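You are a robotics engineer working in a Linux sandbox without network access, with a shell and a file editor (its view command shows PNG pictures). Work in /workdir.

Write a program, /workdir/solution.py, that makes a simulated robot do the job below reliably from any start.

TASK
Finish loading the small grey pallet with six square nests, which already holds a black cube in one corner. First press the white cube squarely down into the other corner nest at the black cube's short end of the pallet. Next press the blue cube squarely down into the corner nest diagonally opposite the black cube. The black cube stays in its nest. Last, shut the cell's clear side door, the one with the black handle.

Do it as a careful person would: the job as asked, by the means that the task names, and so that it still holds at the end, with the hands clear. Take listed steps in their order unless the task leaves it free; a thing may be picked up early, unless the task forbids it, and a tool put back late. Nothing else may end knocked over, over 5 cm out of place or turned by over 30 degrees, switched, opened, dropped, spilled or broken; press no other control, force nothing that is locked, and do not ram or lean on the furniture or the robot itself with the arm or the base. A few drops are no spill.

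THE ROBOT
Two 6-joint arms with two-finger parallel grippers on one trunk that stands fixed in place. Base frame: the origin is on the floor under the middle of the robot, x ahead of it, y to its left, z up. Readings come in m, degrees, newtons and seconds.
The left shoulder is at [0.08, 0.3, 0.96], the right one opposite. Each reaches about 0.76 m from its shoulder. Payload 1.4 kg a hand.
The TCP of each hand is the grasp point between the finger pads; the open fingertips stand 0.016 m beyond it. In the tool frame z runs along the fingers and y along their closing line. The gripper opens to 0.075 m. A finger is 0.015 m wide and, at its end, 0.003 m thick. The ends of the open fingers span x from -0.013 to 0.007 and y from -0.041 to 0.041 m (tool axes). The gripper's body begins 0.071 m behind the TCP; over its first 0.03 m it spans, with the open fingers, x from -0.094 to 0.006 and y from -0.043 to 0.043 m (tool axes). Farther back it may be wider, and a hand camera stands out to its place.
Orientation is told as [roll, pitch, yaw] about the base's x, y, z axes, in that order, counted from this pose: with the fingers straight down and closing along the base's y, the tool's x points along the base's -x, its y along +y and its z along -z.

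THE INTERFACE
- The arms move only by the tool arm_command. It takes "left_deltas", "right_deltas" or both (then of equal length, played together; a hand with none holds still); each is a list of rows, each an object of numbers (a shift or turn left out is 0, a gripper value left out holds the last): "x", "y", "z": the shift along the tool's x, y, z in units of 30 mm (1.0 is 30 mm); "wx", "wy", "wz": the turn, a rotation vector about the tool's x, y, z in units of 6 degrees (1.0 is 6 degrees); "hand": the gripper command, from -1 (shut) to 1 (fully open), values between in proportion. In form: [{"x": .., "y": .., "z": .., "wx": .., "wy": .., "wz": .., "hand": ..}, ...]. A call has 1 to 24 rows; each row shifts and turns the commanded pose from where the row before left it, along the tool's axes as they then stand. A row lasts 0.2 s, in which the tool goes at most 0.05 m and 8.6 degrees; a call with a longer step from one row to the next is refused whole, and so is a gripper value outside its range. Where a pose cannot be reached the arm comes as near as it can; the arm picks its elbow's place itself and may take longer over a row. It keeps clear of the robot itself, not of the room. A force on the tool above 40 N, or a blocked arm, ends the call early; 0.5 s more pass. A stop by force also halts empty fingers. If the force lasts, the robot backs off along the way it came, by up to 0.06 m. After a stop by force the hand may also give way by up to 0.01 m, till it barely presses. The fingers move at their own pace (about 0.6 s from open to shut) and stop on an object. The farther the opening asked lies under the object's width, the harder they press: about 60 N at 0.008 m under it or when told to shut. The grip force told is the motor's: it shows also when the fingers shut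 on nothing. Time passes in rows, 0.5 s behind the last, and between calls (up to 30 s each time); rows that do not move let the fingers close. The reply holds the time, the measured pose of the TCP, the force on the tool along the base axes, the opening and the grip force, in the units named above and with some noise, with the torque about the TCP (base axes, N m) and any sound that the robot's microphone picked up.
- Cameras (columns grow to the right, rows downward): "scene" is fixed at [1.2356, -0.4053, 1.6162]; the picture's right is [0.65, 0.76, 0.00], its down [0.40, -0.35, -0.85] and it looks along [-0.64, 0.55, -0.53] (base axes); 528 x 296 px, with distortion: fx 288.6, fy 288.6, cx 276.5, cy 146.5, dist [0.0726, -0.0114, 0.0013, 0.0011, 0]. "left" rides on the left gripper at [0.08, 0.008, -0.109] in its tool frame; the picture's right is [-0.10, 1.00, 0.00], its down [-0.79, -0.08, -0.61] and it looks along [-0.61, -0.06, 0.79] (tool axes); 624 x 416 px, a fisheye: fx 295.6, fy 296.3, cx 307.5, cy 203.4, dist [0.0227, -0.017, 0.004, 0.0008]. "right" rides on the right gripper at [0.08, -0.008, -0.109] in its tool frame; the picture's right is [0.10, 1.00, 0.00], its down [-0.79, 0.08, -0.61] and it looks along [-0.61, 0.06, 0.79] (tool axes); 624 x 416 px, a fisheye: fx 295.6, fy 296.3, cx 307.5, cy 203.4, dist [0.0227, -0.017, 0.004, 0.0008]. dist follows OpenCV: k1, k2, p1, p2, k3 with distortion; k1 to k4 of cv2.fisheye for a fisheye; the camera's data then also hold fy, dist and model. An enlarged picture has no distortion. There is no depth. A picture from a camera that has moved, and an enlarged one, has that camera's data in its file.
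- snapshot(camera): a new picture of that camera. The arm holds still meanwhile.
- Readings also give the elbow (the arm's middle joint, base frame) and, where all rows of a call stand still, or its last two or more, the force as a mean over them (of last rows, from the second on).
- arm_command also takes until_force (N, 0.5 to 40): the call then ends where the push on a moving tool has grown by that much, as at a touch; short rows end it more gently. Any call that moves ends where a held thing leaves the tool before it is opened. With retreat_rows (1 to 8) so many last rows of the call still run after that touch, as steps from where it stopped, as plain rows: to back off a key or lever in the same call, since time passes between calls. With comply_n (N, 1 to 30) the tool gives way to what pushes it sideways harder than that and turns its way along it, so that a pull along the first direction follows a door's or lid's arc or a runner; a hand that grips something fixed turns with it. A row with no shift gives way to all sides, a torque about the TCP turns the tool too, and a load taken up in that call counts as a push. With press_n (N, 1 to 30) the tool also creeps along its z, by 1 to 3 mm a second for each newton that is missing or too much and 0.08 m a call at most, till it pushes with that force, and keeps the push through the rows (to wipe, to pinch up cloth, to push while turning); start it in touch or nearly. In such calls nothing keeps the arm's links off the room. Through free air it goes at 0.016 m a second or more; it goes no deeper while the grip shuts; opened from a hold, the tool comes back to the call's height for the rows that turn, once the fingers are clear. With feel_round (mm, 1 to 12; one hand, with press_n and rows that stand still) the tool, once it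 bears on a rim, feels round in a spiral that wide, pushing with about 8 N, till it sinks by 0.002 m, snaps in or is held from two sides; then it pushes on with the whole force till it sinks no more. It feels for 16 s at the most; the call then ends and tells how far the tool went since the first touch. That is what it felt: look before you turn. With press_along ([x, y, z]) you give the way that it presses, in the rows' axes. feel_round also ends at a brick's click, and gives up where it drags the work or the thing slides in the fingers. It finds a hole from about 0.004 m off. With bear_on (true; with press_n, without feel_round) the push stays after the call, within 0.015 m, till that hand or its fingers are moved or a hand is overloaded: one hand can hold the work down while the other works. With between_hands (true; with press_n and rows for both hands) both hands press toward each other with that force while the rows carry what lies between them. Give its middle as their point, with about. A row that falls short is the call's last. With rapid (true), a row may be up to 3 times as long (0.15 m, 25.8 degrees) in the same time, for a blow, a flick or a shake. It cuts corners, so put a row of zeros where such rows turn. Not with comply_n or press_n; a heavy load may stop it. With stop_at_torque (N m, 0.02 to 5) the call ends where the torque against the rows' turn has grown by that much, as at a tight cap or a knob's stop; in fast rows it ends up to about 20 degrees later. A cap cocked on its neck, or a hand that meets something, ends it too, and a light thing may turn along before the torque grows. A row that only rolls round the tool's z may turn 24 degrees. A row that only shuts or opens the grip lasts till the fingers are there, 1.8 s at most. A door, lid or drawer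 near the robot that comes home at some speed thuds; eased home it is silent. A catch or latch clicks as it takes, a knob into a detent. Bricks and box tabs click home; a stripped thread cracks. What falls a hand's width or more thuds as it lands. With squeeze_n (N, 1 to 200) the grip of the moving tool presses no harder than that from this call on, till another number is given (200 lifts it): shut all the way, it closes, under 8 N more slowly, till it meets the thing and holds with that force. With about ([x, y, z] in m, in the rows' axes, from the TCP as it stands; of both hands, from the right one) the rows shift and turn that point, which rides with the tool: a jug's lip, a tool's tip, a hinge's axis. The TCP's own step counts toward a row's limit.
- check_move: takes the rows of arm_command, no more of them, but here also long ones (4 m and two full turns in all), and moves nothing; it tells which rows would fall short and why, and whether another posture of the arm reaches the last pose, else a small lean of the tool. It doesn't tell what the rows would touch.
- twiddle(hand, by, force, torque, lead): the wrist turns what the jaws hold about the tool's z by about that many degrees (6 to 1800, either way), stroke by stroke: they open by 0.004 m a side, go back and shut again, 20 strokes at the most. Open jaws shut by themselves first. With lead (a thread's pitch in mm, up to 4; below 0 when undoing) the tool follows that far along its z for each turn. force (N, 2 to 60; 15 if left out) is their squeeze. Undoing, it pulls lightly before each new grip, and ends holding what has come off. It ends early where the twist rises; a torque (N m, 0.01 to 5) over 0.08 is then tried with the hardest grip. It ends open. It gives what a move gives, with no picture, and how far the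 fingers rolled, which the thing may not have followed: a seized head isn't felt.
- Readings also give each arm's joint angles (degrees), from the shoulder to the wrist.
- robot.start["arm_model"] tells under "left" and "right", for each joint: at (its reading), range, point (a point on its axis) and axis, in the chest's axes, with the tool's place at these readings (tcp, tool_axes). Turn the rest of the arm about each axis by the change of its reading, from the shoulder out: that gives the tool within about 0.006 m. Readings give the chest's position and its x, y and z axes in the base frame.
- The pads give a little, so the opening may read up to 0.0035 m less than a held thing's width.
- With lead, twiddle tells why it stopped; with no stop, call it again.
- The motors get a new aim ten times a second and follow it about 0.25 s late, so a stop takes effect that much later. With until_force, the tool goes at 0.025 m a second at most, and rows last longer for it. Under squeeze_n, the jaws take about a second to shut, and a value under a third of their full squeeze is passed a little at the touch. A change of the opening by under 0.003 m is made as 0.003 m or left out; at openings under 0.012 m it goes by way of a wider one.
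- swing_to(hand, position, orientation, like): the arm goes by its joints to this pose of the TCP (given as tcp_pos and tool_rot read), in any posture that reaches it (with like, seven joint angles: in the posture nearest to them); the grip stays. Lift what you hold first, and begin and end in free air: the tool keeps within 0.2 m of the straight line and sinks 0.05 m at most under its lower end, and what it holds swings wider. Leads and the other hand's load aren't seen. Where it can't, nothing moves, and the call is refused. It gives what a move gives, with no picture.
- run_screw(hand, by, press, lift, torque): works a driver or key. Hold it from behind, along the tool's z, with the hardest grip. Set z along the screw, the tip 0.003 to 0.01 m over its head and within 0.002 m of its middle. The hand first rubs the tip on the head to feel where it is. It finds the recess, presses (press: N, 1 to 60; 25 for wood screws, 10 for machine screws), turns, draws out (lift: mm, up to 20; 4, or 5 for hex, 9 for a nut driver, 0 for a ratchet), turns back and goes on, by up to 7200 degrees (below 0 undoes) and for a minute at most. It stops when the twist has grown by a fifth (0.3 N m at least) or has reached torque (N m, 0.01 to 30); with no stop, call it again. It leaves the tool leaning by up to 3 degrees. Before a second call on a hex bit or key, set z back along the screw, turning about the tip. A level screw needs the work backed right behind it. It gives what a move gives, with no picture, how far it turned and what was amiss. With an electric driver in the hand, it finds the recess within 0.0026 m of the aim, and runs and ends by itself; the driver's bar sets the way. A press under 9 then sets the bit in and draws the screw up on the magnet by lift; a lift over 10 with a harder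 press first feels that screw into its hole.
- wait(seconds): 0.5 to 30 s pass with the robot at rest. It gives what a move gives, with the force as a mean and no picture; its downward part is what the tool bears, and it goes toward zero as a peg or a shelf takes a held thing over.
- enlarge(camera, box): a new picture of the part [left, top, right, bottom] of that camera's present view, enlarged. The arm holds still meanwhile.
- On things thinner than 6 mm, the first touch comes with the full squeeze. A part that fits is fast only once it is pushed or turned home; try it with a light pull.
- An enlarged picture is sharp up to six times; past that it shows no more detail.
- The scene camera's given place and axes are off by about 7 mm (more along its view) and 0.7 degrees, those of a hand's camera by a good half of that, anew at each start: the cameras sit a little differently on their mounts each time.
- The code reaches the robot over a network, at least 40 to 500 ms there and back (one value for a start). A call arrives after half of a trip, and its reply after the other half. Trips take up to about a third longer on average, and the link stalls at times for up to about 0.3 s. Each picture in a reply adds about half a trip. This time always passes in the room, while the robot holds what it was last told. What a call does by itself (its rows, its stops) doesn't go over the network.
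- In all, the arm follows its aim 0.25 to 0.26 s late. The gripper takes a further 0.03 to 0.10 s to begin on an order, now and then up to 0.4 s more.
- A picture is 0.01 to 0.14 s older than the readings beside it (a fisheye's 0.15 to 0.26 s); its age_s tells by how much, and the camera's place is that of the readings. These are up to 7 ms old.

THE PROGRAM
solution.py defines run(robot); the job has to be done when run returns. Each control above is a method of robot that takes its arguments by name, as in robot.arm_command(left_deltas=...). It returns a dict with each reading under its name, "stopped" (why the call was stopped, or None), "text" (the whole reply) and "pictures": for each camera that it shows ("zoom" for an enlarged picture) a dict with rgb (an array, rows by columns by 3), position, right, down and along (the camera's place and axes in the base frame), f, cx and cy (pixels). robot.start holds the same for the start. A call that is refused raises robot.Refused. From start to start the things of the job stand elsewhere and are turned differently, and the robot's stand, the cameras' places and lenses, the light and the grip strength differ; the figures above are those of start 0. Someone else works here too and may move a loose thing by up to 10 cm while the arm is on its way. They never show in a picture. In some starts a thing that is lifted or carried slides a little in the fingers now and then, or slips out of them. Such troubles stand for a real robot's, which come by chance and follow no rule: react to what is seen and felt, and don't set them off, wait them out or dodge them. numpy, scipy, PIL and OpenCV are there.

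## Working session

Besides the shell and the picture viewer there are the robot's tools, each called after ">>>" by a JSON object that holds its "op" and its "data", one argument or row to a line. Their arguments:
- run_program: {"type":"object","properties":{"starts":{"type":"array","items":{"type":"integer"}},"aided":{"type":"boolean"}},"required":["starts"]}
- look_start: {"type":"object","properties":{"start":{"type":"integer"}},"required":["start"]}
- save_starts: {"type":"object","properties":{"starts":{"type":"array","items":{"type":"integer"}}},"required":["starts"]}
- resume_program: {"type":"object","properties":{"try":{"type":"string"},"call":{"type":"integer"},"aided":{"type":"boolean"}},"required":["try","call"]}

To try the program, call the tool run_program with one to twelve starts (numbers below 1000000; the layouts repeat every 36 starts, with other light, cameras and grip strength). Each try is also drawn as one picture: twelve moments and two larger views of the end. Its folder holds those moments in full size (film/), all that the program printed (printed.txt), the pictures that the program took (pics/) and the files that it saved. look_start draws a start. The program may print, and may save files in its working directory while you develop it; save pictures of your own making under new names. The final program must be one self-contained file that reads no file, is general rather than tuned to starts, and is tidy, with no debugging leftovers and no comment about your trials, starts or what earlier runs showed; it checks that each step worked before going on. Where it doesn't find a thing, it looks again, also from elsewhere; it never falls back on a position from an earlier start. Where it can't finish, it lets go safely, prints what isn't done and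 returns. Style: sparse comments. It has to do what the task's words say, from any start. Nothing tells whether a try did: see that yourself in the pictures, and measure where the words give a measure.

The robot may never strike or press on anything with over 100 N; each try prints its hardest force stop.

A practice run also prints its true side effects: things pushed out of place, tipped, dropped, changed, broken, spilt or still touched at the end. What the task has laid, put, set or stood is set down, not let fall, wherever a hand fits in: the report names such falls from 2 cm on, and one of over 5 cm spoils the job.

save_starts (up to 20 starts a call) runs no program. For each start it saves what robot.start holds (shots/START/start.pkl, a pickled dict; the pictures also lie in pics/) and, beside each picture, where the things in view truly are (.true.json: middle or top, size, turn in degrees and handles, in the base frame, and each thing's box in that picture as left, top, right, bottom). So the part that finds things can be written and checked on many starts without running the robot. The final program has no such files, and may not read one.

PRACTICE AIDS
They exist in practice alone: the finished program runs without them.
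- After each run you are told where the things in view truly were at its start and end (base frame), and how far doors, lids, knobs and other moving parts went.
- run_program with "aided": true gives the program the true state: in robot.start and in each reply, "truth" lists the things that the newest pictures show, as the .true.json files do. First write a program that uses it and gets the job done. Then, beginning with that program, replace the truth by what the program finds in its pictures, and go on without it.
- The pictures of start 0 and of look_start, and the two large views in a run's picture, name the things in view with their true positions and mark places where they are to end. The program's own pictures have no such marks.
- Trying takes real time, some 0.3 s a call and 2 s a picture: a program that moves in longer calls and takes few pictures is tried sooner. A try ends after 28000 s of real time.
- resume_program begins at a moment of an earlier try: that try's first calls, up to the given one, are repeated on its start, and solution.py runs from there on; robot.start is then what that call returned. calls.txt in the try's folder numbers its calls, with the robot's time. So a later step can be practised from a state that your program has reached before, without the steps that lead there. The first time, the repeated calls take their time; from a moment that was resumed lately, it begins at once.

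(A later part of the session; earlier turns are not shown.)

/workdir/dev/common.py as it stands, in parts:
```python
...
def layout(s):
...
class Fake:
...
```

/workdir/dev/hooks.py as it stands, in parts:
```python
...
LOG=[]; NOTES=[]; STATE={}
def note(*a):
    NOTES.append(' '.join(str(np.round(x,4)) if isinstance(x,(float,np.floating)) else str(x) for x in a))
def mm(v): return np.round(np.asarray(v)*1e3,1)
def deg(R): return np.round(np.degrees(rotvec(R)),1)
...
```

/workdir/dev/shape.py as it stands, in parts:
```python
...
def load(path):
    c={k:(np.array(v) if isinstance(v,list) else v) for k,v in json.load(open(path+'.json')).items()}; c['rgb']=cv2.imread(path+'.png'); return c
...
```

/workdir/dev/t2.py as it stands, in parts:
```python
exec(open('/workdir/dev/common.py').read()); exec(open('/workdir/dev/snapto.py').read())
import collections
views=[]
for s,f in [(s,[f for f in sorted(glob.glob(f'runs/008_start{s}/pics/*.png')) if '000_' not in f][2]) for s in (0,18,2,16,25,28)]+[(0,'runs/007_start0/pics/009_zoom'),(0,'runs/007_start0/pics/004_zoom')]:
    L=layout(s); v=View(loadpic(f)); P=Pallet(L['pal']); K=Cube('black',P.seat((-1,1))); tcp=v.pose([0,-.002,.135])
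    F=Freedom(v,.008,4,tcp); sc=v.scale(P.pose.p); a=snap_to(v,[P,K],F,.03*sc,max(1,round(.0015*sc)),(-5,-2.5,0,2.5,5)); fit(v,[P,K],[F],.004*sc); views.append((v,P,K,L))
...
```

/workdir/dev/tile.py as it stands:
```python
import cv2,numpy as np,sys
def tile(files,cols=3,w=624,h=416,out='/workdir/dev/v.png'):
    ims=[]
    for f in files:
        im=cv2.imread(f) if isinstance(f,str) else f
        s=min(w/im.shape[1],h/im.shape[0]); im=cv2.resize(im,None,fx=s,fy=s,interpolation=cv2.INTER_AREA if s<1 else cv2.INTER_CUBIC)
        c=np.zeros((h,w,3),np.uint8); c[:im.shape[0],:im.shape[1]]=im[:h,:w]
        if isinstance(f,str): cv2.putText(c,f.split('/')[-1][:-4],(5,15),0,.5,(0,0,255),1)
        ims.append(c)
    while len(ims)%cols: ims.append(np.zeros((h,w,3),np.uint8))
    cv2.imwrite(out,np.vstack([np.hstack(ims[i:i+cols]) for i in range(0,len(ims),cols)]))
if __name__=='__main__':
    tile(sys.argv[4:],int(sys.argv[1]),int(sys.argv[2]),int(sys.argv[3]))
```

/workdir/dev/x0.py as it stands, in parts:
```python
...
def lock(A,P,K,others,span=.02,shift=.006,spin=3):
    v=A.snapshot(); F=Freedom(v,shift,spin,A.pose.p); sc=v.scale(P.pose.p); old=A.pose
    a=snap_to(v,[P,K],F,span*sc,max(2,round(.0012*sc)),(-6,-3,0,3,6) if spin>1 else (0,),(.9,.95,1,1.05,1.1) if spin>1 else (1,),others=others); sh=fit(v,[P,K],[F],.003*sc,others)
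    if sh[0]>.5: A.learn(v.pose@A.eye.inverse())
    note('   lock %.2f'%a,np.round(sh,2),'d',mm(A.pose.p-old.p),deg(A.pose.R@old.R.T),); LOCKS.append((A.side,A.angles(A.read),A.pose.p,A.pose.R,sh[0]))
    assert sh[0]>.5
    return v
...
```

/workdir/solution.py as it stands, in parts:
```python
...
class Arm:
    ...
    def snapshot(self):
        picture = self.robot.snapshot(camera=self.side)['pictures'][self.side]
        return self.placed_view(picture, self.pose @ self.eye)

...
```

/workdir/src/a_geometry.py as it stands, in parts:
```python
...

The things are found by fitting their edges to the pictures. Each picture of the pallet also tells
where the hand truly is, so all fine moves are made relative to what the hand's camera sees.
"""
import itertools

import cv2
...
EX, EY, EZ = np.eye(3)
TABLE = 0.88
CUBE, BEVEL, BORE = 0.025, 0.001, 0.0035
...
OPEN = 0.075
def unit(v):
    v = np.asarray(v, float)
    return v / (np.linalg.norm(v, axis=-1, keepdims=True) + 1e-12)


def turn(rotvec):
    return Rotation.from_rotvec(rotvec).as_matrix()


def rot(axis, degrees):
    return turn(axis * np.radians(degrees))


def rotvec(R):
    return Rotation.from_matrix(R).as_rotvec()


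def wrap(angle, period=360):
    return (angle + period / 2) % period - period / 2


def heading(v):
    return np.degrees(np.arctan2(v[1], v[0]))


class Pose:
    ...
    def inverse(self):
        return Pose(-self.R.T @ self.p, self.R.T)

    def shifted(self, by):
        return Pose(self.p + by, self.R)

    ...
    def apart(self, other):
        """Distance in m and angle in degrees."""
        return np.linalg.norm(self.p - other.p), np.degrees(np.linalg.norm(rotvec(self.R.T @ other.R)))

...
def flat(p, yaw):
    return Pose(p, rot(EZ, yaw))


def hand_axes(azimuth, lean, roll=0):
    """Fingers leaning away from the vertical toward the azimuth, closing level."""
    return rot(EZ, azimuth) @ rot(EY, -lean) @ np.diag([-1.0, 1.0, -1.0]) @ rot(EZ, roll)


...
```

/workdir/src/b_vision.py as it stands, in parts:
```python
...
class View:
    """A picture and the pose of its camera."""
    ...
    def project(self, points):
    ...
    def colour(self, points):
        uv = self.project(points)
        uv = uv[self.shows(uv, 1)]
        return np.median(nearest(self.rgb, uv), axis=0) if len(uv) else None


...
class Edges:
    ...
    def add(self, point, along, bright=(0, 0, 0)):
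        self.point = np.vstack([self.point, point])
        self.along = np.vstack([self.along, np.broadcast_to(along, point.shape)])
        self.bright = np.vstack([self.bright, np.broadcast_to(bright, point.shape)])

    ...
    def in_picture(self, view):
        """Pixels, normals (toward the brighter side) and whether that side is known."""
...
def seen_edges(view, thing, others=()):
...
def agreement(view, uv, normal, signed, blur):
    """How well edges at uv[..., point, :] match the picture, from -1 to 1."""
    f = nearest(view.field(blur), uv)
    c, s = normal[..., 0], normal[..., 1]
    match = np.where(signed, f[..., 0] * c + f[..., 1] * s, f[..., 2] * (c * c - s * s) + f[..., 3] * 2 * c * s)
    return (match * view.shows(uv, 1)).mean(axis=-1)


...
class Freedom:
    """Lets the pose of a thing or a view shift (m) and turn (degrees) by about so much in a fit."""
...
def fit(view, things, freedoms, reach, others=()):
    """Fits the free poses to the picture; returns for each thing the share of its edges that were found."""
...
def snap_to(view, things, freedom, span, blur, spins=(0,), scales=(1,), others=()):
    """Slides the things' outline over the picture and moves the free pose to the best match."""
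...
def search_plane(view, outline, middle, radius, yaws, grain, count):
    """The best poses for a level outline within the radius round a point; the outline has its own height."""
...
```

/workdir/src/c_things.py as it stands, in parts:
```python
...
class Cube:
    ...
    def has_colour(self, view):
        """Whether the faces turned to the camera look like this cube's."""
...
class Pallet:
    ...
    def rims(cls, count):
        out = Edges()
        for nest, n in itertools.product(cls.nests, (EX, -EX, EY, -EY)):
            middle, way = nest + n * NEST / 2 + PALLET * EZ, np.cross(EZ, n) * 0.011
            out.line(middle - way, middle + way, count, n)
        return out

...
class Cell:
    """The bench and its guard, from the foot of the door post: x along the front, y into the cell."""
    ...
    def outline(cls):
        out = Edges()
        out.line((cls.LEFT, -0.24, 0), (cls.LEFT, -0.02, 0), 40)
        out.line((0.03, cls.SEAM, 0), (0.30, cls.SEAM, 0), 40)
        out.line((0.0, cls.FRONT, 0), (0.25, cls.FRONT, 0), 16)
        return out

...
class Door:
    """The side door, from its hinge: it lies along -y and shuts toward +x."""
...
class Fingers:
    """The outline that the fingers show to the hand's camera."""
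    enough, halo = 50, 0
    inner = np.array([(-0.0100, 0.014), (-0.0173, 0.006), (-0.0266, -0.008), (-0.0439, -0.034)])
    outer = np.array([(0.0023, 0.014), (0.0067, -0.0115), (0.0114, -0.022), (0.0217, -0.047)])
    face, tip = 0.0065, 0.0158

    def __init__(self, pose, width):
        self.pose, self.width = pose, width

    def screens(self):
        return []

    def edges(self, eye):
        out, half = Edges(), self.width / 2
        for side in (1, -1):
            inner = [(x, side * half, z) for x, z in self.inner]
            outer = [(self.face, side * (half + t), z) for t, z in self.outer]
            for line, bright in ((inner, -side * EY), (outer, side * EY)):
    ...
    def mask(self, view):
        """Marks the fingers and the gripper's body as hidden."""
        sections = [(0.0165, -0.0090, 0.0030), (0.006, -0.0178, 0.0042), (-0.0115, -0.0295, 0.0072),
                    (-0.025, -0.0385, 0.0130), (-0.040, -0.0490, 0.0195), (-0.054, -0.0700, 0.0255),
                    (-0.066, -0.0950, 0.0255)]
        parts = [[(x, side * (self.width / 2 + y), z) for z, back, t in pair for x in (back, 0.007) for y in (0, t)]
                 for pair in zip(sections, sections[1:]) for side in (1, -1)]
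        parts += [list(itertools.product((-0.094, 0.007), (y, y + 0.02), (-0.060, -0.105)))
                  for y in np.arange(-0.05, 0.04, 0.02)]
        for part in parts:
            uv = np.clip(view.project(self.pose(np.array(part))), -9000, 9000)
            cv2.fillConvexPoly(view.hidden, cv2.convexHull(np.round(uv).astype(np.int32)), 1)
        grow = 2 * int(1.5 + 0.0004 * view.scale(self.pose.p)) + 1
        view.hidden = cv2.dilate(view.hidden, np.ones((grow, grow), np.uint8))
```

```bash
cd /workdir; sed -i 's/LEFT, FRONT, SEAM, POST = .*/LEFT, FRONT, SEAM, POST = -0.0247, -0.271, 0.0278, (-0.015, 0.015, 0.030)/' src/c_things.py
cat > src/d_arm.py <<'E'


# ---------------------------------------------------------------- the arms

class Trouble(Exception):
    """A step did not work."""


class Arm:
    """One arm. Its true pose is the read one with an error on each joint and a shift, learnt from pictures."""
    UPPER, FORE, WRIST, BEND = 0.264, np.hypot(0.245, 0.06), 0.074, np.degrees(np.arctan2(0.06, 0.245))
    TCP = np.array([0.0441, 0, 0.1663])
    LOW, HIGH = np.array([[-100, -80, 19, -85, -80, -112], [100, 110, 165, 85, 80, 112]])
    SAG, PLAY = np.array([[0, 0, -0.15, 0, 0, 0], [0.2, 0.85, 0.4, 0.25, 0.35, 0.25]])
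    SWING = np.array([0.7, 0, 0, 0, 0.7, 0.7])
    PITCH = np.array([False, True, True, True, False, False])
    STIFFNESS = np.array([1.8, 1.8, 1.8, 0.5, 0.2, 0.2])

    def __init__(self, robot, side):
        self.robot, self.side, self.reading = robot, side, robot.start
        self.base = np.array(robot.start['chest position']) + [0.06, 0.3 if side == 'left' else -0.3, 0]
        self.aim, self.trim, self.load = self.read, np.zeros(6), None
        self.error, self.learnt_at = np.zeros(9), None
        self.doubt = np.diag([0.6, 1.5, 2, 4, 2, 2.5, 0.01, 0.01, 0.01]) ** 2
        self.eye = self.mount = self.read.inverse() @ View(robot.start['pictures'][side]).pose

    @property
    def read(self):
        R = Rotation.from_euler('xyz', self.reading[self.side + '_tool_rot'], degrees=True).as_matrix()
        return Pose(self.reading[self.side + '_tcp_pos'], R @ hand_axes(0, 0))

    @property
    def q(self):
        return self.angles(self.read)

    @property
    def pose(self):
        return self.true(self.q)

    @property
    def width(self):
        return self.reading[self.side + '_gripper_width']

    @property
    def force(self):
        return np.array(self.reading[self.side + '_wrist_force'])

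    def links(self, q):
        """Shoulder, elbow and the two wrist joints."""
        pitch = np.radians([90, q[1], q[1] + q[2] - self.BEND, q[1] + q[2] + q[3]])
        ways = np.stack([np.sin(pitch), np.zeros(4), np.cos(pitch)], axis=1) @ rot(EZ, q[0]).T
        return self.base + np.cumsum(ways * np.array([0.02, self.UPPER, self.FORE, self.WRIST])[:, None], axis=0)

    def tool(self, q):
        R = rot(EZ, q[0]) @ rot(EY, q[1] + q[2] + q[3]) @ rot(EX, -q[4]) @ rot(EZ, q[5])
        return Pose(self.links(q)[3] + R @ self.TCP, R)

    def angles(self, tool):
        """The inverse of tool; where the arm is too short, the elbow is straight."""
        wrist = tool.p - tool.R @ self.TCP - self.base
        out = unit(wrist * [1, 1, 0])
        side, z = np.array([-out[1], out[0], 0]), tool.R[:, 2]
        ahead = unit(z - side * (z @ side))
        a, b = (wrist - self.WRIST * ahead) @ out - 0.02, wrist[2] - self.WRIST * ahead[2]
        cosine = (a * a + b * b - self.UPPER ** 2 - self.FORE ** 2) / (2 * self.UPPER * self.FORE)
        elbow = np.arccos(min(1.0, max(-1.0, cosine)))
        shoulder = np.arctan2(a, b) - np.arctan2(self.FORE * np.sin(elbow), self.UPPER + self.FORE * np.cos(elbow))
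        elbow += np.radians(self.BEND)
        x = ahead[2] * out - (ahead @ out) * EZ
        return wrap(np.degrees([np.arctan2(out[1], out[0]), shoulder, elbow,
                                np.arctan2(ahead @ out, ahead[2]) - shoulder - elbow,
                                np.arcsin(z @ side), np.arctan2(-x @ tool.R[:, 1], x @ tool.R[:, 0])]))

    def true(self, q):
        return self.tool(q + self.error[:6]).shifted(self.error[6:])

    def joints(self, pose):
        """The readings at a true pose, or None if it is out of reach."""
        true = self.angles(pose.shifted(-self.error[6:]))
        q = true - self.error[:6]
        return q if np.all((q > self.LOW) & (q < self.HIGH)) and true[2] > self.LOW[2] else None

    def needs(self, pose):
        q = self.joints(pose)
        if q is None:
            raise Trouble('a place is out of reach')
        return q

    def spare_reach(self, q):
        return (self.UPPER + self.FORE) * (1 - np.cos(np.radians(q[2] + self.error[2] - self.BEND) / 2))

    def raised(self, pose, rise, back=0.0):
        """The pose lifted and drawn in toward the shoulder, by more than asked where reach demands it."""
        inward = unit((self.base - pose.p) * [1, 1, 0])
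        for more in np.arange(0, 0.15, 0.002):
            lifted = pose.shifted(rise * EZ + (back + more) * inward)
            if self.joints(lifted) is not None:
                return lifted
        return pose.shifted(rise * EZ)

    def levers(self, q):
        """How the TCP shifts and turns for a degree of each joint."""
        now, nudged = self.true(q), [self.true(q + 0.01 * e) for e in np.eye(6)]
        return np.array([np.concatenate([t.p - now.p, rotvec(t.R @ now.R.T)]) for t in nudged]).T / 0.01

    def forecast(self):
        """How the error acts on the pose, and how uncertain it has become since it was last seen."""
        way = 0.3 if self.learnt_at is None else np.linalg.norm(self.read.p - self.learnt_at)
        drift = np.array([0.05 + 0.6 * way] * 6 + [0.001 + 0.008 * way] * 3)
        return np.hstack([self.levers(self.q), np.eye(6, 3)]), self.doubt + np.diag(drift ** 2)

    def spread(self):
        """The likely error of the pose in m and degrees."""
        H, doubt = self.forecast()
        sigma = np.sqrt(np.diag(H @ doubt @ H.T))
        return min(sigma[:3].max() + 0.001, 0.012), min(np.degrees(sigma[3:].max()) + 0.3, 4)

    def learn(self, true):
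        H, doubt = self.forecast()
        gain = doubt @ H.T @ np.linalg.inv(H @ doubt @ H.T + 1e-9 * np.eye(6))
        for _ in range(4):
            self.error = self.error + gain @ np.concatenate([true.p - self.pose.p, rotvec(true.R @ self.pose.R.T)])
        self.doubt, self.learnt_at = doubt - gain @ H @ doubt, self.read.p

    def send(self, aims, opening=None, **options):
        rows = []
        for aim in aims:
            step = self.aim.inverse() @ aim
            values = np.concatenate([step.p / 0.03, np.degrees(rotvec(step.R)) / 6])
            rows.append(dict(zip(('x', 'y', 'z', 'wx', 'wy', 'wz'), map(float, values))))
            self.aim = aim
        if opening is not None:
            rows[0]['hand'] = float(np.clip(2 * opening / OPEN - 1, -1, 1))
        for i in range(0, len(rows), 24):
            self.reading = self.robot.arm_command(**{self.side + '_deltas': rows[i:i + 24]}, **options)
            LOG.append((self.side, self.angles(self.aim), self.q, self.reading, options))  #dev
            if self.reading['stopped']:
                self.aim = self.read
                raise Trouble('the %s arm was stopped: %s' % (self.side, self.reading['stopped']))

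    def drive(self, stops, pace, opening=None):
        """Moves the aim through these joint angles, by at most pace metres a row, pausing at each."""
        aims, start = [], self.angles(self.aim)
        for q in np.maximum(stops, np.where(np.arange(6) == 2, self.BEND + 2, -180)):
            distance, angle = self.tool(start).apart(self.tool(q))
            count = int(max(distance / pace, max(angle, *np.abs(q - start) / 2) / min(5, 300 * pace))) + 1
            aims += aims[-1:] + [self.tool(start + (q - start) * (i + 1) / count) for i in range(count)]
            start = q
        self.send(aims, opening)

    def go(self, poses, pace=0.02, opening=None):
        """Goes through the poses, aiming past each by what the joints' friction swallows."""
        stops, last = [], self.q
        for q in map(self.needs, poses):
            stops.append(q + self.SAG + np.clip(q - last, -self.PLAY, self.PLAY))
            last = q
        self.drive(stops, pace, opening)

    def land(self, pose, gain=1.0):
        """Comes down on the pose from the same side each time, so that the joints' play repeats."""
        q, top = self.needs(pose), self.needs(self.raised(pose, 0.011))
        lead = self.PLAY * np.where(self.PITCH, np.sign(q - top), 1)
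        above, beside = top + self.SAG + self.trim + lead, top + self.SAG + self.trim - lead
        up = np.where(self.PITCH, beside, self.angles(self.aim))
        self.drive([up, beside - self.SWING, np.where(self.PITCH, beside, above), above + q - top], 0.008)
        self.trim = np.clip(self.trim + gain * (q - self.q), -0.9, 0.9)

    def sink(self, depth):
        """Goes on down from a landing without reversing a joint."""
        step = self.needs(self.pose.shifted(-depth * EZ)) - self.q
        self.drive([self.angles(self.aim) + step * self.PITCH], 0.003)

    def bear(self, force):
        """Loads the joints where they stand, so that the fingers push on what they touch with this force."""
        lead = np.degrees(force @ self.levers(self.q)[:3]) / self.STIFFNESS
        self.drive([self.q + self.SAG + lead + np.clip(lead, -0.6 * self.PLAY, 0.6 * self.PLAY)], 0.006)

    def grip(self, opening):
        self.send([self.aim], opening)

    def view_of(self, picture):
        view = View(picture)
        view.pose = self.pose @ self.eye
        Fingers(self.pose, self.width).mask(view)
        return view

    def picture(self):
        return self.robot.snapshot(camera=self.side)['pictures'][self.side]

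    def close_up(self, view, point, radius):
        return self.view_of(enlarge(self.robot, self.side, view, point, radius))

    def calibrate(self, picture):
        """Finds where the camera truly sits on the hand, from the fingers' outline."""
        view, fingers = View(picture), Fingers(Pose(), self.width)
        view.pose = self.mount
        freedom = Freedom(view, 0.004, 0.35)
        snap_to(view, [fingers], freedom, 36, 2, (-2, 0, 2), np.arange(0.88, 1.13, 0.04))
        share = fit(view, [fingers], [freedom], 7)[0]
        note('calibrate', self.side, share, mm(view.pose.p - self.mount.p))  #dev
        if share > 0.7:
            self.eye = view.pose
        return share > 0.7


def enlarge(robot, camera, view, point, radius):
    size = np.array(view.grey.shape[::-1])
    half = np.clip(radius * view.scale(point), size[1] / 10, size[1] / 2 - 1)
    middle = np.clip(view.project(point), half, size - 1 - half)
    box = [int(a) for a in (*(middle - half), *(middle + half))]
    return robot.enlarge(camera=camera, box=box)['pictures']['zoom']
E
cat > src/e_world.py <<'E'


# ---------------------------------------------------------------- keeping track of the things

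LEVEL, UPRIGHT = np.array([1.0, 1.0, 0.0]), EZ


class World:
    """Where the things are. The pallet is the landmark by which the hands find their own place."""

    def __init__(self, robot):
        self.robot = robot
        self.pallet, self.cell, self.door = Pallet(), Cell(), None
        self.cubes = {name: Cube(name) for name in ('white', 'blue', 'black')}
        self.corners, self.seated, self.pallet_home = {}, set(), None

    def known(self):
        things = [self.pallet, self.cell, self.door, *self.cubes.values()]
        return [t for t in things if t is not None and t.pose is not None]

    def boxes(self, without=()):
        return [box for thing in self.known() if thing not in without for box in thing.boxes()]

    def seat(self, cube):
        return self.pallet.seat(self.corners[cube.name])

    def pallet_set(self):
        return [self.pallet] + [self.cubes[name] for name in sorted(self.seated)]

    def put_pallet(self, pose):
        for name in self.seated:
            self.cubes[name].pose = pose @ self.pallet.pose.inverse() @ self.cubes[name].pose
        self.pallet.pose = pose

    def search_pallet(self, view, middle, radius, height_doubt=0.0):
        """The pallet's pose, up to half a turn, or None."""
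        trial, found = Pallet(), []
        grain = np.clip(1 / view.scale(middle), 0.0015, 0.0025)
        for pose in search_plane(view, Pallet.rims(6), middle, radius, np.arange(0, 180, 4.0), grain, 8):
            trial.pose = pose
            freedom = Freedom(trial, (0.005, 0.005, height_doubt), 3 * UPRIGHT)
            found.append((fit(view, [trial], [freedom], 0.004 * view.scale(pose.p))[0], trial.pose))
        share, pose = max(found, key=lambda f: f[0])
        note('search pallet', np.round([f[0] for f in found], 2), mm(pose.p), pose.yaw)  #dev
        return flat((*pose.p[:2], TABLE), pose.yaw) if share > 0.6 else None

    def spot_pallet(self):
        """Looks for the pallet with the scene camera."""
        view = View(self.robot.snapshot(camera='scene')['pictures']['scene'])
        middle, tried = np.array([0.62, -0.05, TABLE]), []
        for guess in search_plane(view, Pallet.rims(6), middle, 0.42, np.arange(0, 180, 4.0), 0.0025, 20):
            if len(tried) < 5 and all(np.linalg.norm(guess.p - p) > 0.06 for p in tried):
                tried.append(guess.p)
                pose = self.search_pallet(View(enlarge(self.robot, 'scene', view, guess.p, 0.13)), guess.p, 0.15, 0.004)
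                if pose is not None:
                    return pose
        return None

    def lock(self, arm, view):
        """Learns from the pallet in this view where the hand truly is. None if the pallet isn't in view."""
        things, others = self.pallet_set(), self.known()
        if len(seen_edges(view, self.pallet, others).point) < Pallet.enough:
            return None
        start, (shift, spin), scale = view.pose, arm.spread(), view.scale(self.pallet.pose.p)
        freedom = Freedom(view, shift, spin, arm.pose.p)
        steps = np.arange(-2, 3) if spin > 2 else np.arange(-1, 2)
        span = 3 * shift * scale + 2.5 * np.radians(spin) * view.data['f']
        snap_to(view, things, freedom, span, max(1, round(0.0012 * scale)), 0.75 * spin * steps,
                1 + 4 * shift * steps, others)
        share = fit(view, things, [freedom], max(3.0, 0.003 * scale), others)[0]
        true = view.pose @ arm.eye.inverse()
        distance, angle = true.apart(arm.pose)
        note('  lock %.2f' % share, 'd', mm(true.p - arm.pose.p), deg(true.R @ arm.pose.R.T), 'spread', mm(shift), round(spin, 1))  #dev
        if share < 0.55 or distance > 0.004 + 3 * shift or angle > 1 + 3 * spin:
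            view.pose = start
            return False
        arm.learn(true)
        return True

    def look(self, arm):
        """A view from the hand, and whether it is tied to the pallet. Follows the pallet if that was moved."""
        view = arm.view_of(arm.picture())
        if arm.load:
            arm.load.follow(arm)
        locked = self.lock(arm, view)
        if locked is False and arm.learnt_at is not None:
            pose = self.search_pallet(view, self.pallet.pose.p, 0.22, 0.002)
            if pose is not None:
                pose = flat(pose.p, self.pallet.pose.yaw + wrap(pose.yaw - self.pallet.pose.yaw, 180))
                self.put_pallet(pose)
                self.pallet_home = pose
                locked = self.lock(arm, view)
        if arm.load:
            arm.load.follow(arm)
        return view, locked

    def find_black(self, view):
        """Finds the black cube's corner, and from it the corners of the other two."""
        found = []
        for corner in itertools.product((1, -1), repeat=2):
            cube = Cube('black', self.pallet.seat(corner))
            share = fit(view, [cube], [Freedom(cube, 0.001 * LEVEL, 2 * UPRIGHT)], 2, [self.pallet])[0]
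            found.append((share * cube.has_colour(view), corner, cube))
        share, (end, side), cube = max(found, key=lambda f: f[0])
        note('black', np.round([f[0] for f in found], 2))  #dev
        if share > 0.45:
            self.cubes['black'].pose = cube.pose
            self.corners = {'black': (end, side), 'white': (end, -side), 'blue': (-end, -side)}
            self.seated.add('black')

    def find_cell(self, view):
        found, trial, yaws = [], Cell(), np.arange(-60, 61, 2.0) + wrap(self.pallet.pose.yaw + 45, 90) - 45
        for pose in search_plane(view, Cell.outline(), self.pallet.pose.p, 0.42, yaws, 0.003, 5):
            trial.pose = pose
            freedom = Freedom(trial, 0.004 * LEVEL, 1.5 * UPRIGHT)
            found.append((fit(view, [trial], [freedom], 5, self.pallet_set())[0], trial.pose))
        share, pose = max(found, key=lambda f: f[0])
        note('cell', np.round([f[0] for f in found], 2), mm(pose.p), pose.yaw)  #dev
        if share > 0.62:
            self.cell.pose = pose

    def find_door(self, view):
        """Finds the door by its handle."""
        scores = []
        for angle in np.arange(-2, 45, 0.2):
            edges = seen_edges(view, Door(self.cell, angle))
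            if len(edges.point) >= Door.enough:
                scores.append((agreement(view, *edges.in_picture(view), 2), angle))
        if not scores:
            return False
        door = Door(self.cell, max(scores)[1])
        share = fit(view, [door], [Freedom(door, 0.003, 2 * UPRIGHT)], 5)[0]
        handle = view.colour(door.pose(door.BAR + np.linspace(-0.05, 0.05, 9)[:, None] * EZ))
        note('door', np.round(max(scores), 2), share, door.angle, handle, view.level)  #dev
        if share < 0.55 or handle is None or handle.mean() > 0.55 * view.level:
            return False
        self.door = door
        return True

    def fit_cube(self, view, cube, shift, spin, span=0.0):
        """Refines a cube's pose; keeps the old one if the cube isn't there."""
        start, scale, others = cube.pose, view.scale(cube.pose.p), self.known()
        freedom = Freedom(cube, shift, spin)
        if span:
            snap_to(view, [cube], freedom, span * scale, max(1, round(0.0006 * scale)),
                    scales=1 + np.arange(-1, 2) * 4 * span, others=others)
        share = fit(view, [cube], [freedom], max(3.0, 0.002 * scale), others)[0]
        note('  fit', cube.name, '%.2f' % share, cube.has_colour(view), mm(cube.pose.p - start.p), deg(cube.pose.R @ start.R.T))  #dev
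        if share < 0.5 or not cube.has_colour(view):
            cube.pose = start
            return 0.0
        return share

    def search_cube(self, view, cube, middle, radius):
        """Finds a cube anywhere on the bench or the pallet."""
        start, found = cube.pose, []
        middle = np.array([*middle[:2], TABLE + CUBE / 2])
        for pose in search_plane(view, cube.top(), middle, radius, np.arange(0, 90, 10.0), 0.0012, 8):
            cube.pose = pose
            on_pallet = self.pallet.boxes()[0].distance(pose.p) < 0.035
            tilt = 8 if on_pallet else 0.5
            found.append((self.fit_cube(view, cube, (0.006, 0.006, 0.006 if on_pallet else 0.002), (tilt, tilt, 8)),
                          cube.pose))
        share, pose = max(found, key=lambda f: f[0])
        cube.pose = pose if share > 0.55 else start
        return share > 0.55

    def measure(self, arm, cube, closely=True):
        """Updates a standing cube from the hand's view; away from the pallet, the cube tells the hand's height."""
        view, locked = self.look(arm)
        shift = arm.spread()[0]
        on_pallet = self.pallet.boxes()[0].distance(cube.pose.p) < CUBE * 0.7
        doubt = (0.004, 0.004, 0.001 if locked else shift), (5 if on_pallet else 0.5,) * 2 + (5,)
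        if not self.fit_cube(view, cube, *doubt, span=0.005 + 2 * shift):
            self.seated.discard(cube.name)
            if not self.search_cube(view, cube, cube.pose.p, 0.14):
                cube.pose = None
                raise Trouble('the %s cube is not where it was' % cube.name)
            on_pallet = self.pallet.boxes()[0].distance(cube.pose.p) < CUBE * 0.7
        if closely:
            self.fit_cube(arm.close_up(view, cube.pose.p, 0.03), cube, *doubt)
        if not on_pallet:
            rest = flat((*cube.pose.p[:2], TABLE + CUBE / 2), cube.pose.yaw)
            if not locked:
                arm.learn(arm.pose.shifted(rest.p - cube.pose.p))
            cube.pose = rest

    def measure_load(self, arm, closely=False):
        """Updates how the held cube sits in the fingers; tells whether the view is tied to the pallet."""
        view, locked = self.look(arm)
        cube = arm.load.cube
        if closely:
            view = arm.close_up(view, cube.pose.p, 0.035)
        best, pose, side = self.fit_cube(view, cube, 0.001, 2), cube.pose, arm.pose.R[:, 1]
        if best < 0.62:
            for tip in (0, -10, 10, -20, 20, -30, 30):
                cube.pose = Pose(pose.p, rot(side, tip) @ pose.R)
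                share = self.fit_cube(view, cube, 0.004, 5, span=0.008)
                if share > best + 0.05:
                    best, arm.load.grip = share, cube.pose.inverse() @ arm.pose
        else:
            arm.load.grip = pose.inverse() @ arm.pose
        arm.load.follow(arm)
        if not best:
            raise Trouble('the %s cube is not seen in the fingers' % cube.name)
        return locked


class Load:
    """A cube in a hand: grip is the hand's pose as seen from the cube."""

    def __init__(self, cube, arm):
        self.cube, self.origin, self.grip = cube, cube.pose, cube.pose.inverse() @ arm.pose

    def follow(self, arm):
        self.cube.pose = arm.pose @ self.grip.inverse()
E
cat > src/f_plan.py <<'E'


# ---------------------------------------------------------------- planning

@functools.lru_cache(maxsize=None)
def hand_spheres(opening):
    """Spheres (x, y, z, radius) that fill the hand, in the tool's axes."""
    spheres = []
    for z in (0.0155, 0.011, 0.006, 0, -0.006, -0.012, -0.02, -0.028, -0.037, -0.046, -0.055, -0.064):
        back, thickness = (np.interp(-z, -Fingers.sections[:, 0], Fingers.sections[:, i]) for i in (1, 2))
        across = np.linspace(back, Fingers.face, 3 + int(-back / 0.012))
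        spheres += [(x, side * (opening / 2 + y), z, max(0.0, -0.06 * z))
                    for x in across for y in (0, thickness) for side in (1, -1)]
    spheres += [(x, y, z, 0.018) for x in (-0.08, -0.056, -0.032, -0.008)
                for y in (-0.04, -0.013, 0.013, 0.04) for z in (-0.076, -0.094)]
    spheres += [(-0.044, 0, z, 0.045) for z in (-0.125, -0.15, -0.175)]
    spheres += [(x, 0, -0.112, 0.008) for x in (0.005, 0.02, 0.035, 0.05, 0.065)]
    return np.array(spheres)


CUBE_SKIN = np.array([p for p in itertools.product((-0.5, 0, 0.5), repeat=3) if any(p)]) * CUBE


def clearances(arm, q, opening, boxes, grip=None):
    """The distance from the arm, with the cube that it holds by this grip, to each box."""
    hand, spheres = arm.true(q), hand_spheres(round(opening, 3))
    elbow, wrist, neck = arm.links(q + arm.error[:6])[1:] + arm.error[6:]
    points = [hand(spheres[:, :3]), [hand(arm.mount.p)], np.linspace(elbow, wrist, 6), np.linspace(wrist, neck, 3)]
    radii = [spheres[:, 3], [0.0135], np.full(6, 0.05), np.full(3, 0.055)]
    if grip is not None:
        points.append((hand @ grip.inverse())(CUBE_SKIN))
        radii.append(np.zeros(len(CUBE_SKIN)))
    points, radii = np.vstack(points), np.concatenate(radii)
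    return np.array([(box.distance(points) - radii).min() for box in boxes])


def ease(arm, pose, opening, boxes):
    """From 0, barely possible, to 2, with room and reach to spare; below 0 if the hand can't be there."""
    q, above = arm.joints(pose), arm.joints(pose.shifted(0.012 * EZ))
    if q is None or above is None:
        return -9.0
    room = (clearances(arm, q, opening, boxes).min() - 0.0015) / 0.005
    reach = (arm.spare_reach(above) - 0.002) / 0.012
    return min(room, reach, 1) + (min(room, 1) + min(reach, 1)) / 2 if min(room, reach) >= 0 else -9.0


def route(arm, goal, opening, boxes, margin=0.009):
    """Poses that lead to the goal clear of the boxes, keeping a held cube as low as may be."""
    start, grip = arm.pose, arm.load.grip if arm.load else None
    at_start = clearances(arm, arm.q, opening, boxes, grip)
    at_goal = clearances(arm, arm.needs(goal), opening, boxes, grip)

    def slack(poses):
        stops, worst = [arm.q] + [arm.joints(p) for p in poses], 1.0
        if any(q is None for q in stops):
            return -1.0
        for a, b in zip(stops, stops[1:]):
            distance, angle = arm.true(a).apart(arm.true(b))
            for q in np.linspace(a, b, 2 + int(distance / 0.008 + angle / 4))[1:]:
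                gone, left = (0.15 * np.linalg.norm((arm.true(q).p - end.p)[:2]) for end in (start, goal))
                need = np.minimum(margin, np.minimum(at_start + gone, at_goal + left) - 0.001)
                worst = min(worst, (clearances(arm, q, opening, boxes, grip) - need).min())
                if worst < -0.004:
                    return worst
        return worst

    ways = itertools.product((0.048, 0.057, 0.072, 0.11, 0.17), (0, 0.03, 0.06, 0.11), (0, 0.03, 0.06, 0.11))
    best = -0.004, None
    for height, first, last in sorted(ways, key=lambda w: w[0] * (8 if grip else 1) + w[1] + w[2]):
        rise, fall = (max(0.0, TABLE + height - end.p[2]) for end in (start, goal))
        poses = [arm.raised(start, rise)] * (rise > 0.002) + [arm.raised(start, rise, first)] * (first > 0)
        poses += [arm.raised(goal, fall, last)] * (last > 0) + [arm.raised(goal, fall)] * (fall > 0.002) + [goal]
        best = max(best, (slack(poses), poses), key=lambda b: b[0])
        if best[0] >= 0:
            break
    note('route', mm(best[0]), (height, first, last))  #dev
    if best[1] is None:
        raise Trouble('there is no free way for the %s arm' % arm.side)
    return best[1]


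Plan = collections.namedtuple('Plan', 'merit arm grip opening target')
SET_FREE = 0.035


def grips(loose):
    """Ways to hold a cube from its -x side, with their merit. Loose ones will only do to fetch it."""
    for lean, ahead, skew in itertools.product((24, 30, 36, 41, 45, 48, 51, 53, 55, 57, 59, 62),
                                               (0.004, 0.009, 0.014) + (0.018,) * loose,
                                               (0, -12, 12, -24, 24) if loose else (0,)):
        if ahead > 0.010 + 0.009 * np.sin(np.radians(lean)) ** 2 + 0.003 * loose:
            continue
        merit = -((lean - 41) / 22) ** 2 - 50 * ahead - abs(skew) / 15
        yield merit, Pose(rot(EZ, skew) @ [-ahead, 0, 0.0135], hand_axes(skew, lean))


def quarters(pose):
    return [pose @ flat((0, 0, 0), 90 * k) for k in range(4)]


def best_take(arm, pose, grip, boxes):
    """The easiest way to take a cube at this pose with this grip: ease, the side to come from, opening."""
    skewed = 0.025 * abs(grip.R[0, 1])
    return max(((ease(arm, side @ grip, opening + skewed, boxes) - cost, side, opening + skewed)
                for side in quarters(pose) for opening, cost in ((0.046, 0), (0.036, 0.3))), key=lambda t: t[0])


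def placings(arms, seat, boxes):
    """Each way to hold a cube in this seat: merit, arm, grip and the cube's pose there."""
    for arm, (merit, grip), target in itertools.product(arms, grips(False), quarters(seat)):
        there = ease(arm, target @ grip, SET_FREE, boxes)
        if there >= 0:
            yield Plan(merit + there + 0.4 * (arm.side == 'right'), arm, grip, SET_FREE, target)


def plan_move(pose, options, boxes):
    """The best of these placings whose grip can also be taken on a cube at this pose."""
    plans = []
    for option in options:
        taking, side, opening = best_take(option.arm, pose, option.grip, boxes)
        if taking > -1:
            grip = pose.inverse() @ side @ option.grip
            plans.append(Plan(option.merit + taking, option.arm, grip, opening, option.target @ option.grip @ grip.inverse()))
    return max(plans, key=lambda p: p.merit, default=None)
E
python3 - <<'E'
p='/workdir/src/c_things.py'; s=open(p).read()
a=s.index("        sections = [(0.0165"); b=s.index("        parts = [[(x, side")
s=s[:a]+s[b:]
s=s.replace("zip(sections, sections[1:])","zip(self.sections, self.sections[1:])")
s=s.replace("    face, tip = 0.0065, 0.0158\n","""    face, tip = 0.0065, 0.0158
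    # along the finger, its far edge, its thickness
    sections = np.array([(0.0165, -0.009, 0.0028), (0.006, -0.0178, 0.004), (-0.0115, -0.0295, 0.007),
                         (-0.025, -0.0385, 0.013), (-0.04, -0.049, 0.0195), (-0.054, -0.07, 0.025),
                         (-0.066, -0.095, 0.025)])
""")
open(p,'w').write(s)
p='/workdir/src/a_geometry.py'; s=open(p).read()
s=s.replace("import itertools\n","import collections\nimport functools\nimport itertools\n")
s=s.replace("def rot(axis, degrees):\n    return turn(axis * np.radians(degrees))","""def rot(axis, degrees):
    (x, y, z), angle = axis, np.radians(degrees)
    K = np.array([[0, -z, y], [z, 0, -x], [-y, x, 0]])
    return np.eye(3) + np.sin(angle) * K + (1 - np.cos(angle)) * K @ K""")
open(p,'w').write(s)
E
cat > dev/t14.py <<'E'
exec(open('/workdir/dev/common.py').read())
def world(s,dx=0):
    L=layout(s); r=Fake(s); W=World(r); W.pallet.pose=L['pal']; W.cell.pose=L['cell']; W.door=Door(W.cell,12); W.corners={'black':(-1,1),'white':(-1,-1),'blue':(1,-1)}
    W.cubes['black'].pose=W.pallet.seat((-1,1)); W.cubes['white'].pose=L['white']; W.cubes['blue'].pose=L['blue']; W.seated={'black'}; arms=[Arm(r,'right'),Arm(r,'left')]
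    for A in arms: A.error[6]=dx
    return W,arms
def desc(p,C):
    if p is None: return 'none'.ljust(26)
    H=C.pose@p.grip; return '%s m%4.1f l%2.0f a%2.0f az%4.0f o%2.0f'%(p.arm.side[0],p.merit,np.degrees(np.arccos(-H.R[2,2])),np.hypot(*p.grip.p[:2])*1e3,heading(H.R[:,1])-90,p.opening*1e3)
if __name__=='__main__':
  t=time.time()
  for s in range(36):
    W,arms=world(s); out='%2d'%s
    for n in ('white','blue'):
        C=W.cubes[n]; bx=W.boxes([C]); opts=list(placings(arms,W.seat(C),bx)); p=plan_move(C.pose,opts,bx); out+=' | %3d '%len(opts)+desc(p,C); C.pose=W.seat(C)
    print(out)
  print((time.time()-t)/36)
E
python3 dev/t14.py
```

```text
 0 |  40 r m 3.3 l48 a 4 az  42 o46 |  19 r m 3.3 l51 a 4 az -18 o46
 1 |  48 r m 3.3 l57 a 4 az  -8 o46 |  17 none                      
 2 |  60 r m 3.3 l51 a 4 az  13 o46 |  48 r m 3.3 l53 a 4 az -10 o46
 3 |  42 r m 3.3 l51 a 4 az -12 o46 |  21 r m 3.3 l55 a 4 az -17 o46
 4 |  41 r m 3.3 l51 a 4 az  23 o46 |  21 r m 3.3 l51 a 4 az   6 o46
 5 |  60 r m 3.3 l51 a 4 az  69 o46 |  26 r m 3.3 l51 a 4 az  -5 o46
 6 |  73 r m 3.3 l51 a 4 az  62 o46 |  35 r m 3.3 l51 a 4 az  22 o46
 7 |  64 r m 3.3 l51 a 4 az  32 o46 |  34 r m 2.9 l55 a 9 az -10 o46
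 8 |  44 none                       |  20 r m 2.8 l57 a 9 az  13 o46
 9 |  23 r m 3.2 l57 a 4 az  -2 o46 |  10 none                      
10 |  73 r m 3.3 l51 a 4 az  44 o46 |  35 r m 2.2 l57 a14 az -33 o46
11 |  41 r m 3.3 l53 a 4 az  84 o46 |  21 r m 1.7 l57 a14 az -35 o46
12 |  41 r m 3.3 l51 a 4 az  54 o46 |  21 r m 2.8 l55 a 9 az  25 o46
13 |  73 r m 3.3 l51 a 4 az  43 o46 |  35 r m 3.3 l51 a 4 az   8 o46
14 |  50 r m 3.3 l51 a 4 az  20 o46 |  21 none                      
15 |  73 r m 3.3 l51 a 4 az   3 o46 |  37 r m 3.3 l51 a 4 az -25 o46
16 |  57 l m 0.7 l55 a14 az  -8 o36 |  43 r m 3.3 l53 a 4 az   9 o46
17 |  54 r m 3.3 l51 a 4 az  27 o46 |  35 r m 2.5 l57 a 4 az -50 o46
18 |  41 r m 3.3 l51 a 4 az  40 o46 |  21 r m 3.3 l51 a 4 az  -6 o46
19 |  27 r m 3.3 l53 a 4 az  27 o46 |  11 none                      
20 |  73 r m 3.3 l51 a 4 az  34 o46 |  36 r m 3.3 l51 a 4 az  15 o46
21 |  70 r m 3.3 l51 a 4 az   5 o46 |  34 r m 3.3 l51 a 4 az  24 o46
22 |  43 r m 3.3 l51 a 4 az  52 o46 |  15 r m 1.2 l57 a14 az -18 o46
23 |  55 r m 3.3 l51 a 4 az  52 o46 |  38 r m 3.3 l57 a 4 az  36 o46
24 |  46 r m 3.3 l51 a 4 az  12 o46 |  20 r m 3.2 l55 a 4 az -12 o46
25 |  16 r m 3.3 l53 a 4 az  42 o46 |   0 none                      
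26 |  17 r m 2.9 l55 a 9 az  62 o46 |   0 none                      
27 |  21 r m 3.3 l51 a 4 az   3 o46 |   8 r m 2.8 l59 a 9 az  27 o46
28 |  73 none                       |  38 r m 3.3 l51 a 4 az -30 o46
29 |  60 r m 3.3 l51 a 4 az  60 o46 |  26 none                      
30 |  54 r m 3.3 l55 a 4 az  10 o46 |  33 r m 3.3 l51 a 4 az -23 o46
31 |  45 r m 3.3 l51 a 4 az  47 o46 |  18 r m 3.0 l57 a 9 az  40 o46
32 |  59 r m 3.3 l51 a 4 az  11 o46 |  29 r m 3.3 l55 a 4 az  38 o46
33 |  41 r m 3.3 l51 a 4 az   9 o46 |  19 r m 2.3 l57 a 9 az -22 o46
34 |  56 r m 2.8 l55 a14 az  31 o46 |  40 r m 3.1 l55 a 4 az  13 o46
35 |  71 r m 3.0 l57 a 9 az   3 o46 |  34 r m 3.3 l51 a 4 az  18 o46
0.23290536801020303
```

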